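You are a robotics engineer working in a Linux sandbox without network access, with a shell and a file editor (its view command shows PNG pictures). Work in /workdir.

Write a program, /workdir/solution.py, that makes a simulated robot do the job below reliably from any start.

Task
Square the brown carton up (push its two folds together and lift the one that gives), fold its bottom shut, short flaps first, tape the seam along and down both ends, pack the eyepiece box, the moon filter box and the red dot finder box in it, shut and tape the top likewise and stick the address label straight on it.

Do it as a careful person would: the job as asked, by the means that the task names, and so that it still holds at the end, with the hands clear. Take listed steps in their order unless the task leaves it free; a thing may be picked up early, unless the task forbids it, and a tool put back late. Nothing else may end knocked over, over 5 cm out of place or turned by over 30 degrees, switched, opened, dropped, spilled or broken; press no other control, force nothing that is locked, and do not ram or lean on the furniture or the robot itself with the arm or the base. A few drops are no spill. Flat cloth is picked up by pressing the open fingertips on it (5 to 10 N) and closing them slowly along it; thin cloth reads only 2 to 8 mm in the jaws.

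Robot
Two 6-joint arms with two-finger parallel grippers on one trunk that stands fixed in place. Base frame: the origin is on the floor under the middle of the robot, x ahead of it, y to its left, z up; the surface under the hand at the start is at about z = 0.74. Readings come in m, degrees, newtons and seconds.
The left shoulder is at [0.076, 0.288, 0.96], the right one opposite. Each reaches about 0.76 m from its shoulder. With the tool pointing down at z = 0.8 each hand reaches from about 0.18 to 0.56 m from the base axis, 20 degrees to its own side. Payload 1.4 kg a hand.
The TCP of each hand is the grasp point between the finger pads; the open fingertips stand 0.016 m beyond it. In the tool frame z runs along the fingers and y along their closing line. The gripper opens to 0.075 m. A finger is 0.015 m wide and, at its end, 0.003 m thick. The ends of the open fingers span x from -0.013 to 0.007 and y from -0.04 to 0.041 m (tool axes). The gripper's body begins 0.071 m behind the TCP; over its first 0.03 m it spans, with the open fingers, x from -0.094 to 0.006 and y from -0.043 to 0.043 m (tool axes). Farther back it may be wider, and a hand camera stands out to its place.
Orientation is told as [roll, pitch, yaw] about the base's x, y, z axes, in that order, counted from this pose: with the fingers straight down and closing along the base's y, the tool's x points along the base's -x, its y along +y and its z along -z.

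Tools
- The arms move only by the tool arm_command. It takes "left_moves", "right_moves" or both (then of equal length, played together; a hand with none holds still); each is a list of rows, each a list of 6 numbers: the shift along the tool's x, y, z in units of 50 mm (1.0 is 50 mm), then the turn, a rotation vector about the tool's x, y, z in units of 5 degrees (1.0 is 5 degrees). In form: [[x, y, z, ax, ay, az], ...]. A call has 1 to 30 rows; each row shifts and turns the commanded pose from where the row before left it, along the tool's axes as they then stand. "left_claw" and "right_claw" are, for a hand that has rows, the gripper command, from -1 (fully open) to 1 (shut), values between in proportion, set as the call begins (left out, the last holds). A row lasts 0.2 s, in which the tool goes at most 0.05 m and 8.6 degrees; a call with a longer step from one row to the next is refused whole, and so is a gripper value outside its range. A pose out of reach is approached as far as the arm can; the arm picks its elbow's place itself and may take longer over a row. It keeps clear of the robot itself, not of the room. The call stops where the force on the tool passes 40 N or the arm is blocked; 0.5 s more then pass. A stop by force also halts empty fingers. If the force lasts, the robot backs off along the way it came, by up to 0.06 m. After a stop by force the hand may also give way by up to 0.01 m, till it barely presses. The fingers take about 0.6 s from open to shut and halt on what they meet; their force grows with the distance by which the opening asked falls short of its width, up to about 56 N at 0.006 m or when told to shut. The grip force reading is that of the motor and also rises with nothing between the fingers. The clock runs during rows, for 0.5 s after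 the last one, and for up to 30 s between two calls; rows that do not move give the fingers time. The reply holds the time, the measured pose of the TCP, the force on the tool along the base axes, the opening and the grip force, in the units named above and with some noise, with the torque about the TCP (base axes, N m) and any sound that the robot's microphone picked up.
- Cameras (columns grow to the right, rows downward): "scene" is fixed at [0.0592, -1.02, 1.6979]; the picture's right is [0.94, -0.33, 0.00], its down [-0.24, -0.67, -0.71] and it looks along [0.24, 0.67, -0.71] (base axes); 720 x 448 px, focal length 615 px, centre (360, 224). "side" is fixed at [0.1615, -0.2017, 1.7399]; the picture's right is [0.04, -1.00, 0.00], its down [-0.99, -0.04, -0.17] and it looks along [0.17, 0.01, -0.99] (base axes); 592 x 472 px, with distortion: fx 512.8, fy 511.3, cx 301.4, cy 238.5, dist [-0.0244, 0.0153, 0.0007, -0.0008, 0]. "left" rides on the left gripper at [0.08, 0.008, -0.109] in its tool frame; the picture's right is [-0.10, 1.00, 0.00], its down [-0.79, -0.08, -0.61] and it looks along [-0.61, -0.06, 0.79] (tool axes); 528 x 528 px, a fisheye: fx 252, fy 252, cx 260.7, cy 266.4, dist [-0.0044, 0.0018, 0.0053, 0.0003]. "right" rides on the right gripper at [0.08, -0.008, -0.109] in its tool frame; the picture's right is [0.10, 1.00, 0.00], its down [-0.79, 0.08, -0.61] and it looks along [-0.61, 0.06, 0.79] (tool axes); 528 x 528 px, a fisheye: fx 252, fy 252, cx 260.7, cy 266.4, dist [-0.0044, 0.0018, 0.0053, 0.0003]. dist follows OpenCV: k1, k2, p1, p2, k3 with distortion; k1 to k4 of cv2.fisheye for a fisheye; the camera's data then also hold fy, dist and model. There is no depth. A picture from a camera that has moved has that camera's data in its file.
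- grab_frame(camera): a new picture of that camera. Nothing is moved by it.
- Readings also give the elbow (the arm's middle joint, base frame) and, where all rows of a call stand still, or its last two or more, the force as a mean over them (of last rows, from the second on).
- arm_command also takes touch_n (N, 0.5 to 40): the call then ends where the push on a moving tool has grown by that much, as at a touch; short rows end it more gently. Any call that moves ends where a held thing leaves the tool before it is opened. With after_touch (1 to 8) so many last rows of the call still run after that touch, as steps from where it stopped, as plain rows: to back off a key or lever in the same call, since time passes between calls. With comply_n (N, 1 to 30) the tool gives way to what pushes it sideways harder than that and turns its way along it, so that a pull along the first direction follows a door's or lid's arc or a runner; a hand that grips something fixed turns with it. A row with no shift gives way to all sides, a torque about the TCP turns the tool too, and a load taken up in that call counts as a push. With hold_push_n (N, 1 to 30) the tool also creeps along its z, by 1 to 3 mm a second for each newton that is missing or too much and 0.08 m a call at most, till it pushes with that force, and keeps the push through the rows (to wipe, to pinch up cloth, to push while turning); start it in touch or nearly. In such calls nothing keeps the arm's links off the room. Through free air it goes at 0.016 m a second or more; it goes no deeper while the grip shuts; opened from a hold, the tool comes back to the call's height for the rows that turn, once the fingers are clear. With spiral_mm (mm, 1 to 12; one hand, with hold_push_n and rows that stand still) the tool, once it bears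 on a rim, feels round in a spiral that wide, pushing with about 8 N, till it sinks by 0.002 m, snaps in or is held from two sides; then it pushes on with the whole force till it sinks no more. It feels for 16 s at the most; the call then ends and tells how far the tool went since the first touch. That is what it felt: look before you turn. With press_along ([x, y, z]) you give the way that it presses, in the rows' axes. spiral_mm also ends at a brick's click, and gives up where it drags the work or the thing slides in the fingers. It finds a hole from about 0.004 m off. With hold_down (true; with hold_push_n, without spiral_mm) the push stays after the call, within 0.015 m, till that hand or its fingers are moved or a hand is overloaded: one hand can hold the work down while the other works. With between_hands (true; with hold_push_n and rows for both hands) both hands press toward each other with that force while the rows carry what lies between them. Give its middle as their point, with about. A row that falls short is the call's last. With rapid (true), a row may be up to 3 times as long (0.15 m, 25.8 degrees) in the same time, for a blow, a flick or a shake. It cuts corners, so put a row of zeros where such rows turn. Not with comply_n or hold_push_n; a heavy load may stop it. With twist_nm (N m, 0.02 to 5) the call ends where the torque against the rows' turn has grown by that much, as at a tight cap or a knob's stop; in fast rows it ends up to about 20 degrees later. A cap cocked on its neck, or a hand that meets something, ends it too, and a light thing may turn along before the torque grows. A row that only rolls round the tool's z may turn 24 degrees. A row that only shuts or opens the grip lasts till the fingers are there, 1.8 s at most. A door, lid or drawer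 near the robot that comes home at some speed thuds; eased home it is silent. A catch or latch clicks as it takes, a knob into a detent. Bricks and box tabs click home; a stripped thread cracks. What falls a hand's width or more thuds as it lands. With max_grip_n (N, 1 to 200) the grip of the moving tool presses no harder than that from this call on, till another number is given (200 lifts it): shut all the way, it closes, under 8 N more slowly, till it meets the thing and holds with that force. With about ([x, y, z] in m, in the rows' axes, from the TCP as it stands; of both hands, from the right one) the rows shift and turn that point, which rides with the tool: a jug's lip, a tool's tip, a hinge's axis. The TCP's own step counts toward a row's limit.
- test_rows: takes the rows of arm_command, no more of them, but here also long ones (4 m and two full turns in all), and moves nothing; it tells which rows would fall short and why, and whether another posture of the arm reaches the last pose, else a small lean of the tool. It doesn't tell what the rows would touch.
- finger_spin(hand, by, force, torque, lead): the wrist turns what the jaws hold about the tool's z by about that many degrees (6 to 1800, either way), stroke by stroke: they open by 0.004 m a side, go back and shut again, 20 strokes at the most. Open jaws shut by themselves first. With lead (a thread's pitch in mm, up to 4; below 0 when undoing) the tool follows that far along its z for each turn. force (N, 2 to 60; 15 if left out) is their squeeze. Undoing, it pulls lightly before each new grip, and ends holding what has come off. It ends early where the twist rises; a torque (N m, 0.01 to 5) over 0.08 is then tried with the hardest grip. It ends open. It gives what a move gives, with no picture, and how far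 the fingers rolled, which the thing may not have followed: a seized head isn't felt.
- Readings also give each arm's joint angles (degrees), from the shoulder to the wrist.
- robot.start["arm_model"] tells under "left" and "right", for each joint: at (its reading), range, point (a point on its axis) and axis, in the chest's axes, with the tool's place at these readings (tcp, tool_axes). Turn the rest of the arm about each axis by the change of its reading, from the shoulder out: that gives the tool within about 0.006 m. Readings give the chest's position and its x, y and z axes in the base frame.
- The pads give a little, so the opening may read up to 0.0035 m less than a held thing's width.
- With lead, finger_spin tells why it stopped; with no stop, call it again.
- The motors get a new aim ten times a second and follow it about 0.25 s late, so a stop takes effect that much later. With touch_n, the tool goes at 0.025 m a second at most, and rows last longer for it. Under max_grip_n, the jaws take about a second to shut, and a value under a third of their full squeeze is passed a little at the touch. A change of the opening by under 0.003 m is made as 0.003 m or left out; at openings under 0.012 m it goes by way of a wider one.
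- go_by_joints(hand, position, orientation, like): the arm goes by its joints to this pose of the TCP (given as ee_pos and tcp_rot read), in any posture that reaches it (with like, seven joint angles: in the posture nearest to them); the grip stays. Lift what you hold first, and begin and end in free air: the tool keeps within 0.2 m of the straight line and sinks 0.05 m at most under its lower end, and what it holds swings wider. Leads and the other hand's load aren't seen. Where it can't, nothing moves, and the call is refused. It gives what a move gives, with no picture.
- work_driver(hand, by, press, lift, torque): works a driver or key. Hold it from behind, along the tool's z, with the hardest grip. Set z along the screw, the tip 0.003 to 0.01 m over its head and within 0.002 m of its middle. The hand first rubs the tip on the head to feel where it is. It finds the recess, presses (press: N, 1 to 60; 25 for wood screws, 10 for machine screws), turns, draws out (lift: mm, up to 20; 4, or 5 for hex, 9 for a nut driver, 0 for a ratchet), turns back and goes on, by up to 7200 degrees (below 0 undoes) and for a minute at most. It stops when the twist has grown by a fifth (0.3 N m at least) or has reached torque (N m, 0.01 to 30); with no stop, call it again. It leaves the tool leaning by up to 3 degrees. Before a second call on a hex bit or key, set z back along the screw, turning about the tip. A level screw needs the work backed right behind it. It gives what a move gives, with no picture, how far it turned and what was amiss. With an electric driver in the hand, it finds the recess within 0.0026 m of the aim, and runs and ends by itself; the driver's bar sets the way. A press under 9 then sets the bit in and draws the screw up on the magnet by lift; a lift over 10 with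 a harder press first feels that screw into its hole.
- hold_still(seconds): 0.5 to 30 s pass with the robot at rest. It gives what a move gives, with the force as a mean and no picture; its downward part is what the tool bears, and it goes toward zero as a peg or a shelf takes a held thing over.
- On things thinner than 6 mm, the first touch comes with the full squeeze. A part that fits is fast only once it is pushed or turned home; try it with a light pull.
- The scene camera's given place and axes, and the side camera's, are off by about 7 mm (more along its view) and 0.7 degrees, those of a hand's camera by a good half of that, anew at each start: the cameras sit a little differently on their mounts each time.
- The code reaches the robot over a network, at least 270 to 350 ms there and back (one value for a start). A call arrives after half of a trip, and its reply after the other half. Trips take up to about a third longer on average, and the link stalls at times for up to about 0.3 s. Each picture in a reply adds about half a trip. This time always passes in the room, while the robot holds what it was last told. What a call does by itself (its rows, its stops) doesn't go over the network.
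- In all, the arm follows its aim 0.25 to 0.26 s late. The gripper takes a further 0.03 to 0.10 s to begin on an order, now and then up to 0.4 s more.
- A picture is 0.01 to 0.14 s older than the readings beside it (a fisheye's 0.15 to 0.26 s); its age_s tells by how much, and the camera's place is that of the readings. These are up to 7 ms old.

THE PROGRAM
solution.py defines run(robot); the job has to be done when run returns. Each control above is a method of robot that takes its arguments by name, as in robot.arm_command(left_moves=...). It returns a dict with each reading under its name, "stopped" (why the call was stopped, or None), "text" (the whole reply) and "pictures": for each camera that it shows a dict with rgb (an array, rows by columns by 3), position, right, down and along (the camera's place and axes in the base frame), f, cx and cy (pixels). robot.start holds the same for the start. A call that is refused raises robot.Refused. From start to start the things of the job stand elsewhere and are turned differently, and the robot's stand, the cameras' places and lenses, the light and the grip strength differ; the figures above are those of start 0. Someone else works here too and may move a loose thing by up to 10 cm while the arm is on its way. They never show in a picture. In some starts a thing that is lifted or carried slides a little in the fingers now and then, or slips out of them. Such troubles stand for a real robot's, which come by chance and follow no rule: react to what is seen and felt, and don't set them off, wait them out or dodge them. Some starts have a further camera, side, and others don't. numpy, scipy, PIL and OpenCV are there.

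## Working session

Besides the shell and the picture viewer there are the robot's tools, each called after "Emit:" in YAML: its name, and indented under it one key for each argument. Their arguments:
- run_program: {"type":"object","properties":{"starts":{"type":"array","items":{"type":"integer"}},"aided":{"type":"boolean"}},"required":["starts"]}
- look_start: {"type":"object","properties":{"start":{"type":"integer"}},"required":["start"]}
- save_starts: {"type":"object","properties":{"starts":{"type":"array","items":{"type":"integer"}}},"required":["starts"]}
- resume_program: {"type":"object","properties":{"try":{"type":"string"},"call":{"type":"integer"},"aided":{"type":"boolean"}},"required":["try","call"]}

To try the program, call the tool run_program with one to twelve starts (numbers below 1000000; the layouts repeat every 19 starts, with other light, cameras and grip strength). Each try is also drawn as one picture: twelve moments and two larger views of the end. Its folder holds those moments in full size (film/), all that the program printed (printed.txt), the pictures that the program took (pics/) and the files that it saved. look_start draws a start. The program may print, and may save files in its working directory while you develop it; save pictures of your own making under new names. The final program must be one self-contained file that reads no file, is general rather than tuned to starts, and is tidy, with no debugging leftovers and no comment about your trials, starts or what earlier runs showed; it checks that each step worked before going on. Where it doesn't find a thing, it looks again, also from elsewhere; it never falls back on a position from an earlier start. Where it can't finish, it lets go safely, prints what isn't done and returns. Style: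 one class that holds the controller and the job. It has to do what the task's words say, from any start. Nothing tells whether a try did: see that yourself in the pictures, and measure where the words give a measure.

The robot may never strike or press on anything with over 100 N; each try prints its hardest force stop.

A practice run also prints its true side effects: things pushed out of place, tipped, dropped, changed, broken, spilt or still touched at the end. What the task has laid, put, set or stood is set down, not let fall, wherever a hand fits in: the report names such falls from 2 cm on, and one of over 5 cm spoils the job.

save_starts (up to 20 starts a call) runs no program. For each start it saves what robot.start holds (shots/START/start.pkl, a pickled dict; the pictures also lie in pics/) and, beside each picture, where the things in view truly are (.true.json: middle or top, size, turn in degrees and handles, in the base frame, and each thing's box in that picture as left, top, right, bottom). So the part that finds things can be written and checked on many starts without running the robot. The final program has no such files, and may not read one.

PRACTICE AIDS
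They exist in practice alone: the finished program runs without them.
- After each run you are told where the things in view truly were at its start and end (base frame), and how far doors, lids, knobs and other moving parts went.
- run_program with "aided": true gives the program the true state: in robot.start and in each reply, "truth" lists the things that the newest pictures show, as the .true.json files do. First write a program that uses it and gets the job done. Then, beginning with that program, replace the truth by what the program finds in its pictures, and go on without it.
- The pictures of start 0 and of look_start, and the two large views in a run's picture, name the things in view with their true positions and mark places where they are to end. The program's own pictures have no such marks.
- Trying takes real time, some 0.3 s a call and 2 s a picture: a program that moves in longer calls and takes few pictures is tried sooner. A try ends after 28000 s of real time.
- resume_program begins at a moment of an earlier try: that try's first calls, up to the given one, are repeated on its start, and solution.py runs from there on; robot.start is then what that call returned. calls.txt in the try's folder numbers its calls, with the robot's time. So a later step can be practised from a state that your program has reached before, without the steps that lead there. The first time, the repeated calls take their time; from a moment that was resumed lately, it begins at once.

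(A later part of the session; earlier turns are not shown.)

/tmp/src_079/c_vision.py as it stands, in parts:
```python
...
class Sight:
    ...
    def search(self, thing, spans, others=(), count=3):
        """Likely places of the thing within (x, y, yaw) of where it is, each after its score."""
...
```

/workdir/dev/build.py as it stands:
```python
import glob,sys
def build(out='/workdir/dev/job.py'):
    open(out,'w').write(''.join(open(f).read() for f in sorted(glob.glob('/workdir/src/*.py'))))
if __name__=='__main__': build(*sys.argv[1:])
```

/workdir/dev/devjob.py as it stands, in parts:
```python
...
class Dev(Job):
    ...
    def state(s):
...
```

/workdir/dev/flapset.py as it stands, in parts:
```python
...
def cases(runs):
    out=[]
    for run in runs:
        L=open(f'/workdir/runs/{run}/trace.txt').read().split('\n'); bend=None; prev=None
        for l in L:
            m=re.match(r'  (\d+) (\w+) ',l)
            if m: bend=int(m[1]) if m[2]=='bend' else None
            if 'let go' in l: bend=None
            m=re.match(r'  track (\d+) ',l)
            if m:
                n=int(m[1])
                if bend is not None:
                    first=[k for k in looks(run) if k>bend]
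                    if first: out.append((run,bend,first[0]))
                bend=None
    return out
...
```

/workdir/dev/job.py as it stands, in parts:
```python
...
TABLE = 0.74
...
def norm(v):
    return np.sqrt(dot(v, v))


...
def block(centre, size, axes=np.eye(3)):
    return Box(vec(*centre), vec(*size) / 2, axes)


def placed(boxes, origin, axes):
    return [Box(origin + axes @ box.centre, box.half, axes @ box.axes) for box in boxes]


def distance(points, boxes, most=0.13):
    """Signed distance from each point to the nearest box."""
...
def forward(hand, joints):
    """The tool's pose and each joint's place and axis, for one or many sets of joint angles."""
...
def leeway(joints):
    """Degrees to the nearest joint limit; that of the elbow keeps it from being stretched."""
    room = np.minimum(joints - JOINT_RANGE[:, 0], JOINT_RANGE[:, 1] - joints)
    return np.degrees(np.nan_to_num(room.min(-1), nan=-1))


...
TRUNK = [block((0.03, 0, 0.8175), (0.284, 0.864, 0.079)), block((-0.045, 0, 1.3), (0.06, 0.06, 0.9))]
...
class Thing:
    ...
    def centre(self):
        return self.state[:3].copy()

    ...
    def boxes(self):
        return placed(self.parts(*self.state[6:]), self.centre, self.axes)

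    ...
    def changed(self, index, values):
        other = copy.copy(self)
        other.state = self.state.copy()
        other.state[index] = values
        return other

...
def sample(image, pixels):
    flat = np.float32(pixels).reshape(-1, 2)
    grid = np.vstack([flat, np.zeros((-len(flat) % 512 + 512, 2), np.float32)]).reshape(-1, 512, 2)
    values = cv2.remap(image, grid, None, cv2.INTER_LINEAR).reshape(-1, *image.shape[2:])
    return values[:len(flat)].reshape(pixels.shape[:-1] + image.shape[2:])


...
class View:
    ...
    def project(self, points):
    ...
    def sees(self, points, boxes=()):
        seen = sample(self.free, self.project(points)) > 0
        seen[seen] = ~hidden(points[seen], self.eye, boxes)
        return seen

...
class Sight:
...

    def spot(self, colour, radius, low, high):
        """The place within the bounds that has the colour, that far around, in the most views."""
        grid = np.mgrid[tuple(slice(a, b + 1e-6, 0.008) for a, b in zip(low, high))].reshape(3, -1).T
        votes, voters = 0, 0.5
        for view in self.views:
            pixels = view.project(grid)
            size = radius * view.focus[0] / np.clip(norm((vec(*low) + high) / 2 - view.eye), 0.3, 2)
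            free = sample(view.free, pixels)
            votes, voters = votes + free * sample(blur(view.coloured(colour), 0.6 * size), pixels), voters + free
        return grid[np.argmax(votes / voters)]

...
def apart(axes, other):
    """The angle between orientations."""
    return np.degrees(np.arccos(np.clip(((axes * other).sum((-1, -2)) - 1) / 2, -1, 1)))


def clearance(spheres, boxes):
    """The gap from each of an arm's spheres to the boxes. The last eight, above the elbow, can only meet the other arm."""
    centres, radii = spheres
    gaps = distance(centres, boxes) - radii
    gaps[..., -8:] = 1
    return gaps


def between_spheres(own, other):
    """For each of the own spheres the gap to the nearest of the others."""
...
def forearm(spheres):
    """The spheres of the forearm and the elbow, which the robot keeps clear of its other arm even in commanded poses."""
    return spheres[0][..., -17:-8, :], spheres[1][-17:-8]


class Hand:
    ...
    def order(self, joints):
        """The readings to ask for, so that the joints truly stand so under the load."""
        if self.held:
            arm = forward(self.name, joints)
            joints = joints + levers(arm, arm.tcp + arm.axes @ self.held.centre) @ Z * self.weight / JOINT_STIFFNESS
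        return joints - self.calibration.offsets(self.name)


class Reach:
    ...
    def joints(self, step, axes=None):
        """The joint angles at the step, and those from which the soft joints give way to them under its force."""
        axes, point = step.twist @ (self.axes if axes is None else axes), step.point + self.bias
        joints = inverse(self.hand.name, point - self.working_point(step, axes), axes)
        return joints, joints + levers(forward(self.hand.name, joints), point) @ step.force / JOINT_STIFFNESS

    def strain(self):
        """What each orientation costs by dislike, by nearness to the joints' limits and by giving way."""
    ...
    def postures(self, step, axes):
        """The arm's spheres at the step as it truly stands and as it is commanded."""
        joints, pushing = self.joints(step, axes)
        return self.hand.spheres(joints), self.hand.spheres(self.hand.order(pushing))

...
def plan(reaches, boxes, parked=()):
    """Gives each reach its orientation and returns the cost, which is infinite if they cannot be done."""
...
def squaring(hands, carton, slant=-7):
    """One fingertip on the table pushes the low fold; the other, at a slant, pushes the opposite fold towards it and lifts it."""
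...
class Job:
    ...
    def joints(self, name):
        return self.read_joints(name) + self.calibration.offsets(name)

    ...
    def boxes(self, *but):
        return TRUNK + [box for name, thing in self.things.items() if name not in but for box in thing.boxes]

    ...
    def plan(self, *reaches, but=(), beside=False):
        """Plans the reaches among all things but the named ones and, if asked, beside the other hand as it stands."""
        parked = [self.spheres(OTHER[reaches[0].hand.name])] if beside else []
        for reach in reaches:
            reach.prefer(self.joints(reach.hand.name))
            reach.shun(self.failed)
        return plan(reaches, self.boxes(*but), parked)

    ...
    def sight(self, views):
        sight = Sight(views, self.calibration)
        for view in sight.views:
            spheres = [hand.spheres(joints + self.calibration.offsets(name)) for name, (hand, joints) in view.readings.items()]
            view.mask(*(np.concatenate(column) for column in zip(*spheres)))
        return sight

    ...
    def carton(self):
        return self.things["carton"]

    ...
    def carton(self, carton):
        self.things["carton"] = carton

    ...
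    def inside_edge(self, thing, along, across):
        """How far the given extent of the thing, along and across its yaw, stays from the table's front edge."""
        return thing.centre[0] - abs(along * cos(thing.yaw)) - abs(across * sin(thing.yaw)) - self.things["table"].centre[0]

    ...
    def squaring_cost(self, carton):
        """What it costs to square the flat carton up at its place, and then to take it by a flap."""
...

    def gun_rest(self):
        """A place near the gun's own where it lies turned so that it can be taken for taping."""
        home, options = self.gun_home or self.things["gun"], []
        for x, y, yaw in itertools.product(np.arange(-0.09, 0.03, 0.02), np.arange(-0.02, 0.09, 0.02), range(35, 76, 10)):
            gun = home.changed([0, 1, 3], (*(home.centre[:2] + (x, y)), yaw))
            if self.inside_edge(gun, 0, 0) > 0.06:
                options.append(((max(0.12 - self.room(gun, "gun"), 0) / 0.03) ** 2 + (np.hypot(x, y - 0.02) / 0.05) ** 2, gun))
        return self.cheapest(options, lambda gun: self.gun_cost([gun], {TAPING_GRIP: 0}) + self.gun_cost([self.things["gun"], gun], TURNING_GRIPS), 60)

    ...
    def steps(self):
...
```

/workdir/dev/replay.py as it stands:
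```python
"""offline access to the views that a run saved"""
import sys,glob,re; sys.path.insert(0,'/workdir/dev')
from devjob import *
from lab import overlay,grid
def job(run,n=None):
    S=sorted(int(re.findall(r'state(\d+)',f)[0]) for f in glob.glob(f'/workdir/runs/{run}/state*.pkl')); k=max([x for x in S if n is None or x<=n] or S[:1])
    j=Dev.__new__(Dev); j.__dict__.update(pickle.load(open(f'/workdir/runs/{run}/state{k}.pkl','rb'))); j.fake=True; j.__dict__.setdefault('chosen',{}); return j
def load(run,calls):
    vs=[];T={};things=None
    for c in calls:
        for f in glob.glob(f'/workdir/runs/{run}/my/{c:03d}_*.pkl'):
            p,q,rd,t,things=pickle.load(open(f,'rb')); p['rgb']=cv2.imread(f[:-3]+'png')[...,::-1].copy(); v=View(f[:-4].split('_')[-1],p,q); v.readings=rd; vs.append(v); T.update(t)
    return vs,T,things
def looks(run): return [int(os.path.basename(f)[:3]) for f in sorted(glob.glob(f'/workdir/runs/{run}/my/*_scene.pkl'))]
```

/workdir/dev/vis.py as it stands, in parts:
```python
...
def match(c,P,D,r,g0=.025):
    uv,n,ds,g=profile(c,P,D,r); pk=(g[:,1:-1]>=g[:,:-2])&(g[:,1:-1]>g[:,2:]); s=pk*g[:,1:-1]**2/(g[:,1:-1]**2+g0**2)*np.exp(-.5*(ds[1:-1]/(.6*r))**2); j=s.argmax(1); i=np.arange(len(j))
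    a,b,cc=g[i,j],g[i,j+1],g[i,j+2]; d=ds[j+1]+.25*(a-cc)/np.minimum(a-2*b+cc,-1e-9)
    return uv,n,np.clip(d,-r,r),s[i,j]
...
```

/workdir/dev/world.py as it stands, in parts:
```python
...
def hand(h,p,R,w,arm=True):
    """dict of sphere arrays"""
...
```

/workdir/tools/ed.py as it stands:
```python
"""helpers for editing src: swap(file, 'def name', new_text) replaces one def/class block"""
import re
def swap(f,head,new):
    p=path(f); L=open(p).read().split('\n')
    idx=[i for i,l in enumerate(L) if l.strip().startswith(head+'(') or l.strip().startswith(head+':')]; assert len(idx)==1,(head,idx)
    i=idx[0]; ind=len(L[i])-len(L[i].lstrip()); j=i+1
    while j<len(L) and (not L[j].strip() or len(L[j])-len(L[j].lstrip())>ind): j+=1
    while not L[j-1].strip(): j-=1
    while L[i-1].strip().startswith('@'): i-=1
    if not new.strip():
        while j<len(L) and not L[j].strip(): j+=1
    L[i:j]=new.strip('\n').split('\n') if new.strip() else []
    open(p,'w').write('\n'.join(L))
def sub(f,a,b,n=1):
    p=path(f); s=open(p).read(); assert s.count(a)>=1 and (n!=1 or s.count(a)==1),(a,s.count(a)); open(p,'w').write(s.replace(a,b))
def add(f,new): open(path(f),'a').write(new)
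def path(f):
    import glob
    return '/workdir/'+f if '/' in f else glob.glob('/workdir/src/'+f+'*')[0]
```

```bash
cd /workdir; cat > /tmp/p3.py <<'EOF'
import sys; sys.path.insert(0,'/workdir/dev')
from replay import *
import job as J
from job import *
j=job('081_start172',49)
print({k:np.round(t.state[:4],3).tolist() for k,t in j.things.items()})
def breakdown(j,reaches,boxes_by):
    for r in reaches:
        if r.axes is None: print('none'); continue
        i=np.argmin(apart(r.offered,r.axes)); print(r.hand.name,'cost',round(r.cost,1),'dislike',round(r.dislike[i],1),'strain',round(r.strain()[i],1))
        for k,s in enumerate(r.steps):
            jt,p=r.joints(s); o=r.hand.order(p); sp,cm=r.postures(s,r.axes)
            near=min(((clearance(sp,b).min(),n) for n,b in boxes_by.items()))
            other=[x for x in reaches if x is not r]
            oo=other[0].postures(other[0].steps[min(k,len(other[0].steps)-1)],other[0].axes) if other else None
            print('  ',k,'q',np.degrees(jt).round(),'room',round(float(leeway(r.hand.order(jt)))),round(float(leeway(o))),'lag',round(1000*norm(forward(r.hand.name,o).tcp-forward(r.hand.name,jt).tcp)),'near',near[1][:6],round(1000*near[0]),
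              'oth',[round(1000*float(x.min())) for x in (between_spheres(sp,oo[0]),between_spheres(forearm(cm),oo[1]),between_spheres(cm,forearm(oo[1])))] if oo else '')
if __name__=='__main__':
    rs=squaring(j.hands,j.carton); print(plan(rs,j.boxes('carton')))
    breakdown(j,rs[:2],{**{n:t.boxes for n,t in j.things.items() if n not in('carton','table')},'trunk':TRUNK})
EOF
python /tmp/p3.py | head -24
```

```text
{'table': [0.304, 0.454, 0.74, 0.0], 'wall': [0.304, 0.454, 0.74, 0.0], 'eyepiece box': [0.482, 0.024, 0.771, -57.633], 'moon filter box': [0.446, 0.084, 0.762, -58.089], 'red dot finder box': [0.41, 0.144, 0.769, -58.209], 'board': [0.441, 0.09, 0.744, -58.425], 'feeder': [0.62, 0.135, 0.815, -99.888], 'sign': [0.693, -0.17, 0.74, 0.405], 'carton': [0.417, -0.299, 0.746, -100.244], 'gun': [0.5, -0.596, 0.769, -24.63]}
20.542272226756772
left cost 15.6 dislike 0.2 strain 15.6
   0 q [36. 78. 30. 55. 65. 29.] room 11 11 lag 14 near eyepie 30 oth [328, 344, 344]
   1 q [36. 80. 32. 51. 65. 29.] room 13 13 lag 6 near eyepie 15 oth [328, 351, 351]
   2 q [36. 80. 32. 51. 65. 29.] room 13 13 lag 6 near eyepie 15 oth [328, 351, 353]
   3 q [36. 80. 32. 51. 65. 29.] room 13 13 lag 16 near eyepie 15 oth [270, 315, 285]
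   4 q [38. 78. 36. 48. 65. 30.] room 18 17 lag 73 near eyepie 19 oth [309, 288, 248]
   5 q [38. 78. 36. 48. 65. 30.] room 18 17 lag 86 near eyepie 19 oth [308, 281, 236]
   6 q [38. 78. 36. 48. 65. 30.] room 18 16 lag 137 near eyepie 19 oth [308, 249, 182]
   7 q [38. 78. 36. 48. 65. 30.] room 18 15 lag 167 near eyepie 19 oth [307, 228, 151]
   8 q [38. 78. 36. 48. 65. 30.] room 18 15 lag 159 near eyepie 19 oth [305, 237, 162]
   9 q [38. 78. 36. 48. 65. 30.] room 18 16 lag 121 near eyepie 19 oth [320, 283, 246]
   10 q [38. 78. 36. 48. 65. 30.] room 18 16 lag 91 near eyepie 19 oth [312, 303, 280]
   11 q [38. 78. 36. 48. 65. 30.] room 18 16 lag 73 near eyepie 19 oth [298, 296, 297]
   12 q [38. 78. 36. 48. 65. 30.] room 18 17 lag 46 near eyepie 19 oth [277, 286, 305]
   13 q [38. 78. 36. 48. 65. 30.] room 18 17 lag 31 near eyepie 19 oth [253, 268, 299]
   14 q [37. 76. 40. 45. 64. 30.] room 21 21 lag 23 near eyepie 17 oth [233, 252, 292]
   15 q [37. 74. 42. 44. 62. 31.] room 24 23 lag 25 near eyepie 20 oth [234, 258, 290]
   16 q [40. 82. 32. 36. 54. 39.] room 13 13 lag 25 near eyepie 75 oth [247, 284, 311]
   17 q [41. 85. 33. 23. 49. 46.] room 14 14 lag 23 near eyepie 70 oth [226, 274, 304]
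   18 q [41. 84. 37. 19. 47. 47.] room 18 18 lag 22 near eyepie 64 oth [192, 245, 276]
right cost 5.0 dislike 0.0 strain 5.0
   0 q [-26.  41.  96.  41.  97. -15.] room 45 45 lag 3 near gun 47 oth [328, 344, 344]
```

```bash
cd /workdir; cat > /tmp/p4.py <<'EOF'
import sys; sys.path.insert(0,'/workdir/dev'); sys.path.insert(0,'/tmp')
from replay import *
from job import *
from p3 import breakdown
j=job('081_start172',49)
gun=j.things.pop('gun')
for yaw in (-100,-90,-80,-70,-60):
  for x in (0.37,0.39,0.41,0.43,0.45):
    row=[]
    for y in np.arange(-0.33,-0.22,0.015):
        c=j.carton.changed([0,1,3],(x,y,yaw)); rs=squaring(j.hands,c); p=plan(rs,j.boxes('carton'))
        row.append(f'{j.squaring_cost(c):3.0f}/{rs[0].cost:3.0f}')
    print(yaw,x,'e%3.0f'%(1000*j.inside_edge(c,0.18,0.05)),' '.join(row))
EOF
python /tmp/p4.py; grep -h " push_f l" runs/08[01]_start*/trace.txt | cut -d' ' -f5- | tr '\n' '|'
```

```text
{'table': [0.304, 0.454, 0.74, 0.0], 'wall': [0.304, 0.454, 0.74, 0.0], 'eyepiece box': [0.482, 0.024, 0.771, -57.633], 'moon filter box': [0.446, 0.084, 0.762, -58.089], 'red dot finder box': [0.41, 0.144, 0.769, -58.209], 'board': [0.441, 0.09, 0.744, -58.425], 'feeder': [0.62, 0.135, 0.815, -99.888], 'sign': [0.693, -0.17, 0.74, 0.405], 'carton': [0.417, -0.299, 0.746, -100.244], 'gun': [0.5, -0.596, 0.769, -24.63]}
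-100 0.37 e-15  15/ 14  12/ 11  10/ 10   9/ 10  15/ 16  15/ 16  15/ 17  20/ 22
-100 0.39 e  5  18/ 16  14/ 13  13/ 12  13/ 13  19/ 20  22/ 23  23/ 25 inf/inf
-100 0.41 e 25  23/ 20  19/ 17  15/ 14  19/ 18  27/ 28 inf/inf inf/inf inf/inf
-100 0.43 e 45  29/ 26  23/ 21  19/ 17  17/ 16  27/ 26 inf/inf inf/inf inf/inf
-100 0.45 e 65 inf/inf  29/ 25  25/ 22  21/ 19  20/ 18 inf/inf inf/inf inf/inf
-90 0.37 e 16  18/ 13  17/ 13  15/ 12  19/ 17  21/ 20  19/ 18  18/ 18  17/ 18
-90 0.39 e 36  19/ 13  17/ 12  15/ 12  23/ 20  23/ 21  21/ 19  23/ 23  22/ 23
-90 0.41 e 56  20/ 14  18/ 13  16/ 12  24/ 21  25/ 23  24/ 23  30/ 29 inf/inf
-90 0.43 e 76  25/ 17  20/ 14  17/ 12  28/ 24  28/ 25  32/ 29 inf/inf inf/inf
-90 0.45 e 96  30/ 22  24/ 17  21/ 15  25/ 20 inf/inf inf/inf inf/inf inf/inf
-80 0.37 e-15  34/ 21  32/ 20  30/ 19  28/ 18  24/ 17  23/ 16  20/ 14  18/ 13
-80 0.39 e  5  33/ 20  30/ 19  28/ 18  26/ 17  23/ 18  27/ 22  25/ 21  26/ 23
-80 0.41 e 25  30/ 19  28/ 18  26/ 18  32/ 25  36/ 30  34/ 28  31/ 27  33/ 29
-80 0.43 e 45  31/ 18  28/ 17  39/ 29 inf/inf inf/inf inf/inf inf/inf inf/inf
-80 0.45 e 65  32/ 17  29/ 16  31/ 20 inf/inf inf/inf inf/inf inf/inf inf/inf
-70 0.37 e-43 inf/inf inf/inf inf/inf inf/inf  47/ 29  45/ 27  42/ 26  40/ 24
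-70 0.39 e-23 inf/inf inf/inf  46/ 30  43/ 28  40/ 27  38/ 26  36/ 24  39/ 23
-70 0.41 e -3 inf/inf  48/ 29  45/ 28  42/ 27  39/ 26  36/ 24  34/ 23  35/ 22
-70 0.43 e 17  50/ 29  47/ 28  44/ 27  40/ 25  37/ 24  40/ 28  40/ 29 inf/inf
-70 0.45 e 37  52/ 27  48/ 26  45/ 25 inf/inf inf/inf inf/inf inf/inf inf/inf
-60 0.37 e-68 inf/inf inf/inf inf/inf inf/inf inf/inf inf/inf inf/inf inf/inf
-60 0.39 e-48 inf/inf inf/inf inf/inf inf/inf inf/inf inf/inf inf/inf inf/inf
-60 0.41 e-28 inf/inf inf/inf inf/inf inf/inf inf/inf inf/inf inf/inf inf/inf
-60 0.43 e -8 inf/inf inf/inf inf/inf inf/inf inf/inf inf/inf inf/inf inf/inf
-60 0.45 e 12 inf/inf inf/inf inf/inf inf/inf inf/inf inf/inf inf/inf inf/inf
l4.3/t30a75c172 r2.5/t6a-98c172|l7.7/t31a69c173 r4.2/t6a-97c173|l17.2/t31a94c170 r6.1/t6a-100c170|l15.0/t30a87c170 r5.2/t6a-100c170|l3.0/t30a81c171 r3.7/t6a-99c171|l6.8/t30a79c176 r3.3/t6a-94c176|l6.5/t30a72c168 r3.6/t6a-102c168|l5.5/t30a85c-178 r6.1/t6a-88c-178|l5.6/t30a71c168 r3.2/t6a-102c168|l4.7/t30a80c170 r3.8/t6a-100c170|l4.2/t31a77c-180 r3.2/t6a-90c-180|l6.3/t31a69c173 r3.6/t6a-97c173|l6.9/t30a75c172 r3.3/t6a-98c172|l7.2/t31a69c173 r4.1/t6a-97c173|l16.8/t30a87c170 r5.8/t6a-100c170|l17.9/t31a91c167 r4.6/t6a-103c167|l15.1/t30a87c170 r6.3/t6a-100c170|l22.4/t31a92c169 r11.6/t6a-101c169|l5.4/t30a80c170 r2.6/t6a-100c170|l4.6/t30a76c173 r3.6/t6a-97c173|l7.4/t30a91c174 r3.1/t6a-96c174|l6.0/t30a86c-177 r6.5/t6a-87c-177|l8.9/t30a78c175 r3.5/t6a-95c175|l4.9/t30a74c171 r3.0/t6a-99c171|l4.4/t30a79c169 r2.5/t6a-101c169|l7.4/t30a79c175 r5.7/t6a-95c175|l3.9/t30a85c-178 r2.7/t6a-88c-178|l7.1/t30a77c173 r3.4/t6a-97c173|
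```

```bash
cd /workdir; cat > /tmp/p5.py <<'EOF'
import re,glob,numpy as np
for f in sorted(glob.glob('runs/0[78][019]_start*/trace.txt')):
    if not re.search('/(079|080|081)_',f): continue
    L=open(f).read().split('\n'); out=[]
    for i,l in enumerate(L):
        m=re.match(r'\[(\d+)\] \d+ push_f \|l \S+ e(\S+) F(\S+) .*?\|r \S+ e(\S+) F(\S+)',l)
        if m:
            el,fl,er,fr=(np.linalg.norm([float(x) for x in m.group(k).split(',')]) for k in (2,3,4,5))
            if el>95: out.append(f'{el:.0f}/{er:.0f} F{fl:.0f}'+('B' if 'blocked' in L[i+1] else 'S' if 'stopped' in L[i+1] else ''))
        m=re.match(r'  track \d+ .* W(\d+)/(\d+)',l)
        if m and out and not out[-1].startswith('W'): out.append('W'+m.group(2))
    print(f.split('/')[1][-3:], int(f.split('/')[1].split('start')[1])%19,' '.join(out))
EOF
python /tmp/p5.py | awk '{printf "%s | ", $0} END {print ""}'; sed -n 1,60p src/c_vision.py
```

```text
127 13 130/124 F25 W2 133/126 F24 W59 | 128 14 132/110 F26 W2 127/109 F27 W58 | 135 2 119/119 F26 W60 | 136 3 122/123 F26 W58 | 141 8 129/114 F24 W59 | 144 11 131/128 F26 W59 | 145 12 122/116 F26 W58 | 146 13 140/125 F28 W58 | 147 14 131/109 F26 W58 | 148 15 133/118 F25 W56 | 149 16 123/120 F25 W60 | 150 17 133/114 F25 W58 | 151 18 117/115 F24 W59 | 152 0 134/119 F25 W58 | 153 1 135/140 F1B W2 165/139 F3B W65 | 155 3 123/125 F26 W58 | 157 5 128/113 F26 W58 | 158 6 134/116 F28 W58 | 159 7 128/132 F26 W58 | 162 10 130/115 F26 W57 | 163 11 129/127 F27 W58 | 166 14 129/111 F26 W57 | 167 15 132/116 F26 W57 | 169 17 133/115 F27 W59 | 171 0 133/116 F26 W58 | 172 1 164/136 F1B W2 167/132 F2B W2 164/145 F4B 97/103 F1S W5 168/140 F3B W63 | 173 2 117/116 F25 W59 | 175 4 125/120 F26 W58 | 176 5 133/112 F25 W58 | 178 7 129/132 F28 W58 | 179 8 131/115 F25 W58 | 180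 9 130/117 F26 W59 | 183 12 122/116 F27 W59 | 184 13 140/125 F28 W57 | 187 16 120/120 F26 W61 | 188 17 134/116 F25 W58 | 

# ---------------------------------------------------------------- pictures

COLOURS = {"blue": (200, 245, 0.35), "green": (100, 170, 0.3), "orange": (16, 29, 0.7), "red": (-15, 14, 0.5)}
FAINT_EDGE, AREA = 0.025, 0.3
ON_TABLE = vec(0.01, 0.01, 0, 5)


def sample(image, pixels):
    flat = np.float32(pixels).reshape(-1, 2)
    grid = np.vstack([flat, np.zeros((-len(flat) % 512 + 512, 2), np.float32)]).reshape(-1, 512, 2)
    values = cv2.remap(image, grid, None, cv2.INTER_LINEAR).reshape(-1, *image.shape[2:])
    return values[:len(flat)].reshape(pixels.shape[:-1] + image.shape[2:])


def blur(image, sigma):
    return cv2.GaussianBlur(image, (0, 0), sigma)


def gradients(image):
    return [cv2.Sobel(image, -1, dx, 1 - dx, ksize=3, scale=1 / 8).reshape(*image.shape[:2], -1) for dx in (1, 0)]


class View:
    """A picture and its camera, whose true pose differs from the given one by a shift and a rotation vector."""

    def __init__(self, name, picture, joints):
        self.name, self.rgb, self.joints = name, picture["rgb"], joints
        self.fisheye = picture.get("model") == "fisheye"
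        self.lens = vec(*picture.get("dist", [0] * 5))
        self.focus = vec(picture["f"], picture.get("fy", picture["f"]))
        self.middle = vec(picture["cx"], picture["cy"])
        self.given_eye = vec(*picture["position"])
        self.given_axes = Rotation.from_matrix(np.column_stack([picture[k] for k in ("right", "down", "along")]))
        self.error = np.zeros(6)
        self.gradient = gradients(blur(np.log(np.float32(self.rgb) + 15), 0.7))
        self.hsv = cv2.cvtColor(blur(np.float32(self.rgb) / 255, 0.7), cv2.COLOR_RGB2HSV)
        self.free, self.fields = None, {}

    @property
    def eye(self):
        return self.given_eye + self.error[:3]

    @property
    def axes(self):
        return (Rotation.from_rotvec(self.error[3:]) * self.given_axes).as_matrix()

    def nudged(self, step):
        other = copy.copy(self)
        other.error = self.error + step
        return other

    def project(self, points):
        x, y, z = np.moveaxis((points - self.eye.astype(points.dtype)) @ self.axes.astype(points.dtype), -1, 0)
        k = self.lens.astype(points.dtype)
        if self.fisheye:
            radius = np.hypot(x, y) + 1e-9
            angle = np.arctan2(radius, z)
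            scale = angle * np.polyval([k[3], k[2], k[1], k[0], 1], angle * angle) / radius
            x, y = x * scale, y * scale
```

```bash
cd /workdir; ls runs/081_start172/my | head -40 | tr '\n' ' '; python - <<'EOF'
import cv2,numpy as np,glob
d='runs/081_start172/my/'
fs=[sorted(glob.glob(d+p))[0] for p in ('018_right.png','037_right.png','258_right.png')]
ims=[cv2.imread(f) for f in fs]
sc=[cv2.resize(cv2.imread(d+f)[180:448,380:720],(528,416),interpolation=cv2.INTER_CUBIC) for f in ('019_scene.png','038_scene.png','259_scene.png')]
cv2.imwrite('v/m.png',np.vstack([np.hstack(ims),np.hstack(sc)]))
EOF
```

```text
002_left.pkl 002_left.png 003_right.pkl 003_right.png 005_left.pkl 005_left.png 006_right.pkl 006_right.png 008_left.pkl 008_left.png 009_right.pkl 009_right.png 011_left.pkl 011_left.png 012_right.pkl 012_right.png 014_left.pkl 014_left.png 015_right.pkl 015_right.png 016_scene.pkl 016_scene.png 018_right.pkl 018_right.png 019_scene.pkl 019_scene.png 023_right.pkl 023_right.png 024_scene.pkl 024_scene.png 037_right.pkl 037_right.png 038_scene.pkl 038_scene.png 040_left.pkl 040_left.png 041_right.pkl 041_right.png 042_scene.pkl 042_scene.png 
```

View /workdir/v/m.png

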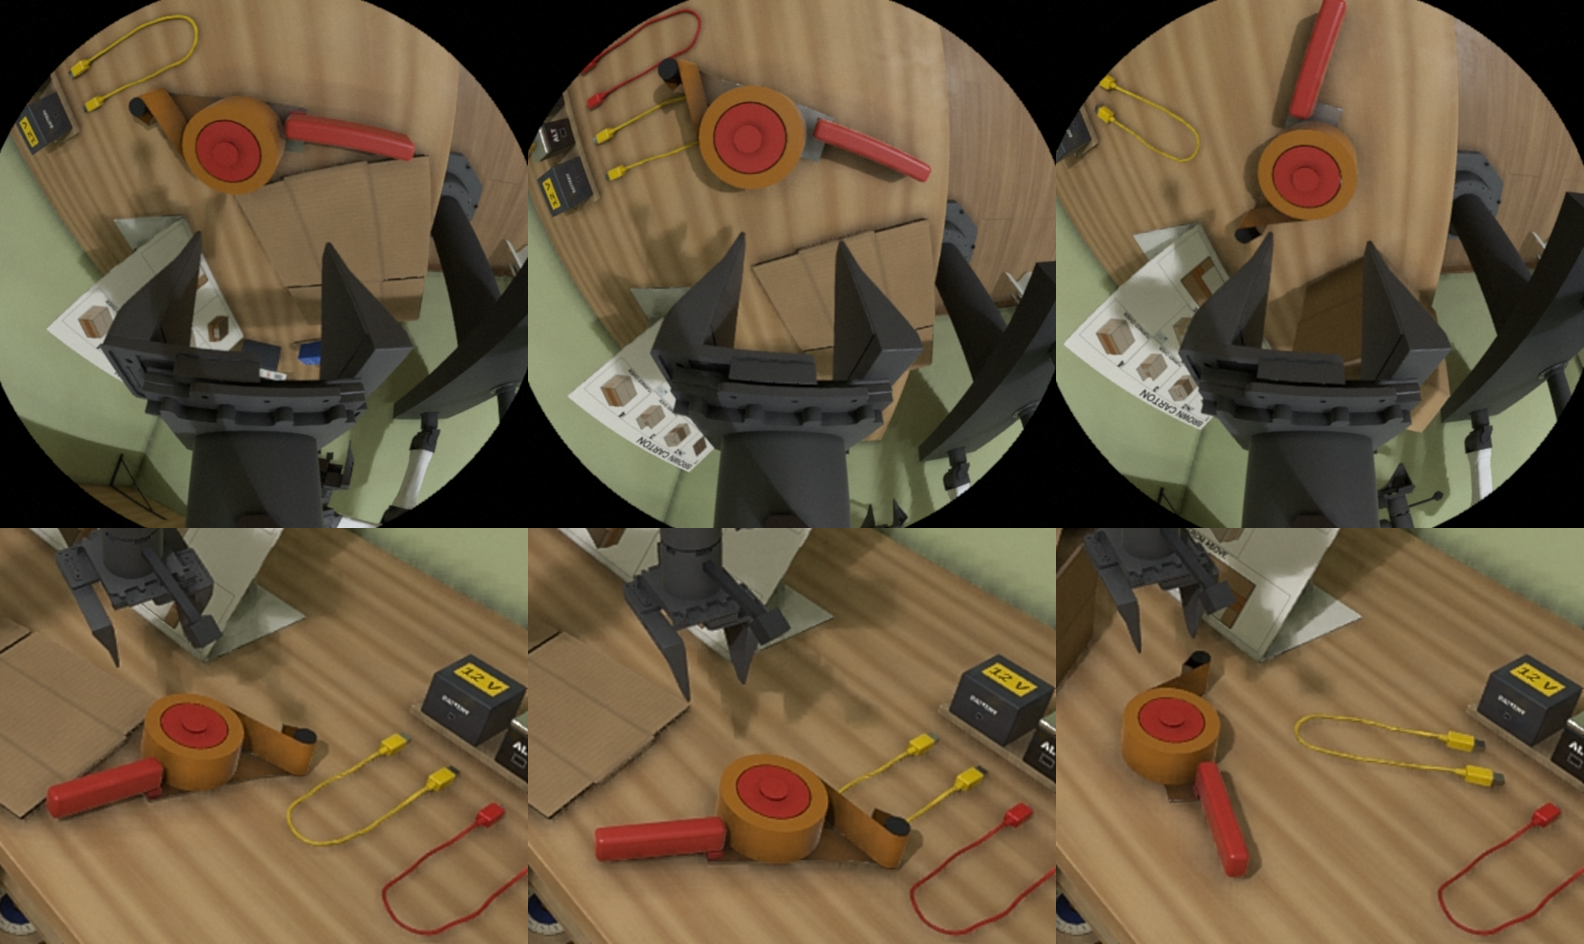

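```bash
cd /workdir; grep -n -A16 "def sees\|def coloured" src/c_vision.py | head -60; grep -n -B1 -A3 "^TAPING_GRIP\|^TURNING_GRIPS" src/e_strokes.py; for f in runs/08[01]_start*/trace.txt; do awk '/== [0-9]+ 1 /{exit} / put r/{print FILENAME; exit}' $f; done; sed -n 1,40p dev/replay.py
```

```text
88:    def sees(self, points, boxes=()):
89-        seen = sample(self.free, self.project(points)) > 0
90-        seen[seen] = ~hidden(points[seen], self.eye, boxes)
91-        return seen
92-
93:    def sees_edges(self, edges, boxes):
94-        facing = dot(edges[:, 2:], (self.eye - edges[:, 0])[:, None]).max(1) > 0
95-        facing[facing] = self.sees(edges[facing, 0], boxes)
96-        return facing
97-
98:    def coloured(self, colour):
99-        if colour not in self.fields:
100-            hue, saturation, value = np.moveaxis(self.hsv, -1, 0)
101-            if colour == "white":
102-                mask = (saturation < 0.27) & (value > 0.6 * np.percentile(value, 98))
103-            else:
104-                low, high, least = COLOURS[colour]
105-                mask = ((hue - low) % 360 < high - low) & (saturation > least) & (value > 0.08)
106-            self.fields[colour] = cv2.morphologyEx(np.float32(mask), cv2.MORPH_CLOSE, np.ones((5, 5), np.uint8))
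107-        return self.fields[colour]
108-
109-    def crossings(self, points, ways):
110-        """Pixels of edge points and the directions across their edges."""
111-        pixels = self.project(points)
112-        return pixels, unit(self.project(points + 0.002 * ways) - pixels)[..., ::-1] * np.float32((1, -1))
113-
114-    def edge_fit(self, points, ways, colour, sigma):
224-HOVER, PINCH = 0.012, vec(0, 0.016 - LABEL[1] / 2, 0)
225:TAPING_GRIP = -0.05, -10, 1
226:TURNING_GRIPS = {(along, lean, flip): (lean / 15) ** 2 + 3 * flip + 3 * (along > -0.08)
227-                 for along in (-0.085, -0.05) for lean in (0, -20, 20, -40, 40) for flip in (0, 1)}
228-# Along, across, above the table, and how far a box may dip. The short flaps swing in past the stack and over the flat box.
229-STOWAGE = {"eyepiece box": (0.012, 0.023, 0.013, [0]), "moon filter box": (-0.04, 0.041, 0.023, [0, 6, 12, 18]),
runs/080_start152/trace.txt
runs/080_start153/trace.txt
runs/080_start155/trace.txt
runs/080_start158/trace.txt
runs/080_start166/trace.txt
runs/080_start167/trace.txt
runs/080_start169/trace.txt
runs/081_start171/trace.txt
runs/081_start172/trace.txt
runs/081_start183/trace.txt
runs/081_start184/trace.txt
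runs/081_start188/trace.txt
"""offline access to the views that a run saved"""
import sys,glob,re; sys.path.insert(0,'/workdir/dev')
from devjob import *
from lab import overlay,grid
def job(run,n=None):
    S=sorted(int(re.findall(r'state(\d+)',f)[0]) for f in glob.glob(f'/workdir/runs/{run}/state*.pkl')); k=max([x for x in S if n is None or x<=n] or S[:1])
    j=Dev.__new__(Dev); j.__dict__.update(pickle.load(open(f'/workdir/runs/{run}/state{k}.pkl','rb'))); j.fake=True; j.__dict__.setdefault('chosen',{}); return j
def load(run,calls):
    vs=[];T={};things=None
    for c in calls:
        for f in glob.glob(f'/workdir/runs/{run}/my/{c:03d}_*.pkl'):
            p,q,rd,t,things=pickle.load(open(f,'rb')); p['rgb']=cv2.imread(f[:-3]+'png')[...,::-1].copy(); v=View(f[:-4].split('_')[-1],p,q); v.readings=rd; vs.append(v); T.update(t)
    return vs,T,things
def looks(run): return [int(os.path.basename(f)[:3]) for f in sorted(glob.glob(f'/workdir/runs/{run}/my/*_scene.pkl'))]
```

```bash
cd /workdir; cp -r src /tmp/src_081; python - <<'EOF'
import sys; sys.path.insert(0,'tools')
from ed import *
sub('c','''    def spot(self, colour''','''    def odd(self, points, boxes):
        """Those of the points on a plain face that a view shows in another tint than most."""
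        odd = np.zeros(len(points), bool)
        for view in self.views:
            if (seen := view.sees(points, boxes)).any():
                tints = np.diff(np.log(sample(view.rgb, view.project(points[seen])) + 10.0))
                odd[seen] |= norm(tints - np.median(tints, 0)) > 0.33
        return points[odd]

    def spot(self, colour''')
sub('g','''    def gun_rest(self):''','''    def litter(self, sight):
        """The points on the table around the gun that are covered by something that is no part of the job."""
        gun = self.things["gun"]
        points = gun.centre * (X + Y) + TABLE * Z + np.mgrid[-0.22:0.22:0.004, -0.26:0.04:0.004, :1].reshape(3, -1).T
        known = self.boxes("table", "wall") + placed([block((0.06, -0.012, 0), (0.19, 0.115, 0.058))], gun.centre, gun.axes)
        return sight.odd(points[points[:, 0] > self.things["table"].centre[0] + 0.02], [box._replace(half=box.half + 0.012) for box in known])

    def gun_rest(self):''')
EOF
python dev/build.py; cat > /tmp/p6.py <<'EOF'
import sys; sys.path.insert(0,'/workdir/dev')
from replay import *
import job as J
ims=[]
for run in sys.argv[1:]:
    txt=open(f'runs/{run}/trace.txt').read(); fs=[int(x) for x in re.findall(r'find (\d+) gun',txt)]
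    n=fs[0]; j=job(run,n); vs,T,things=load(run,[n-1,n]); sight=Job.sight(j,vs); j2=job(run,fs[1])
    t=time.time(); L=j.litter(sight); 
    v=[v for v in sight.views if v.name=='right'][0]
    g=j.things['gun'].centre; xs=np.arange(g[0]+0.28,g[0]-0.26,-0.0015); ys=np.arange(g[1]+0.12,g[1]-0.32,-0.0015)
    P=np.stack([*np.meshgrid(xs,ys,indexing='ij'),np.full((len(xs),len(ys)),TABLE)],-1)
    im=np.ascontiguousarray(sample(v.rgb,v.project(P))[...,::-1]); px=lambda p:(int((ys[0]-p[1])/0.0015),int((xs[0]-p[0])/0.0015))
    for p in L: cv2.circle(im,px(p),1,(255,0,255),-1)
    for p in j2.things['gun'].points[::2]: cv2.circle(im,px(p),1,(255,255,0),-1)
    cv2.putText(im,f"{int(run.split('start')[1])%19} n={len(L)} d={1000*distance(L+0.029*Z,j2.things['gun'].boxes).min() if len(L) else 0:.0f}",(5,15),0,0.5,(255,255,255),1); ims.append(im[:358,:292])
while len(ims)%5: ims.append(ims[0]*0)
cv2.imwrite('v/m.png',np.vstack([np.hstack(ims[i:i+5]) for i in range(0,len(ims),5)]))
EOF
python /tmp/p6.py 081_start171 081_start172 081_start173 080_start155 081_start175 081_start176 080_start158 081_start178 081_start179 081_start180 080_start162 080_start163 081_start183 081_start184 080_start166 080_start167 081_start187 081_start188 080_start151
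```

```text
(no output)
```

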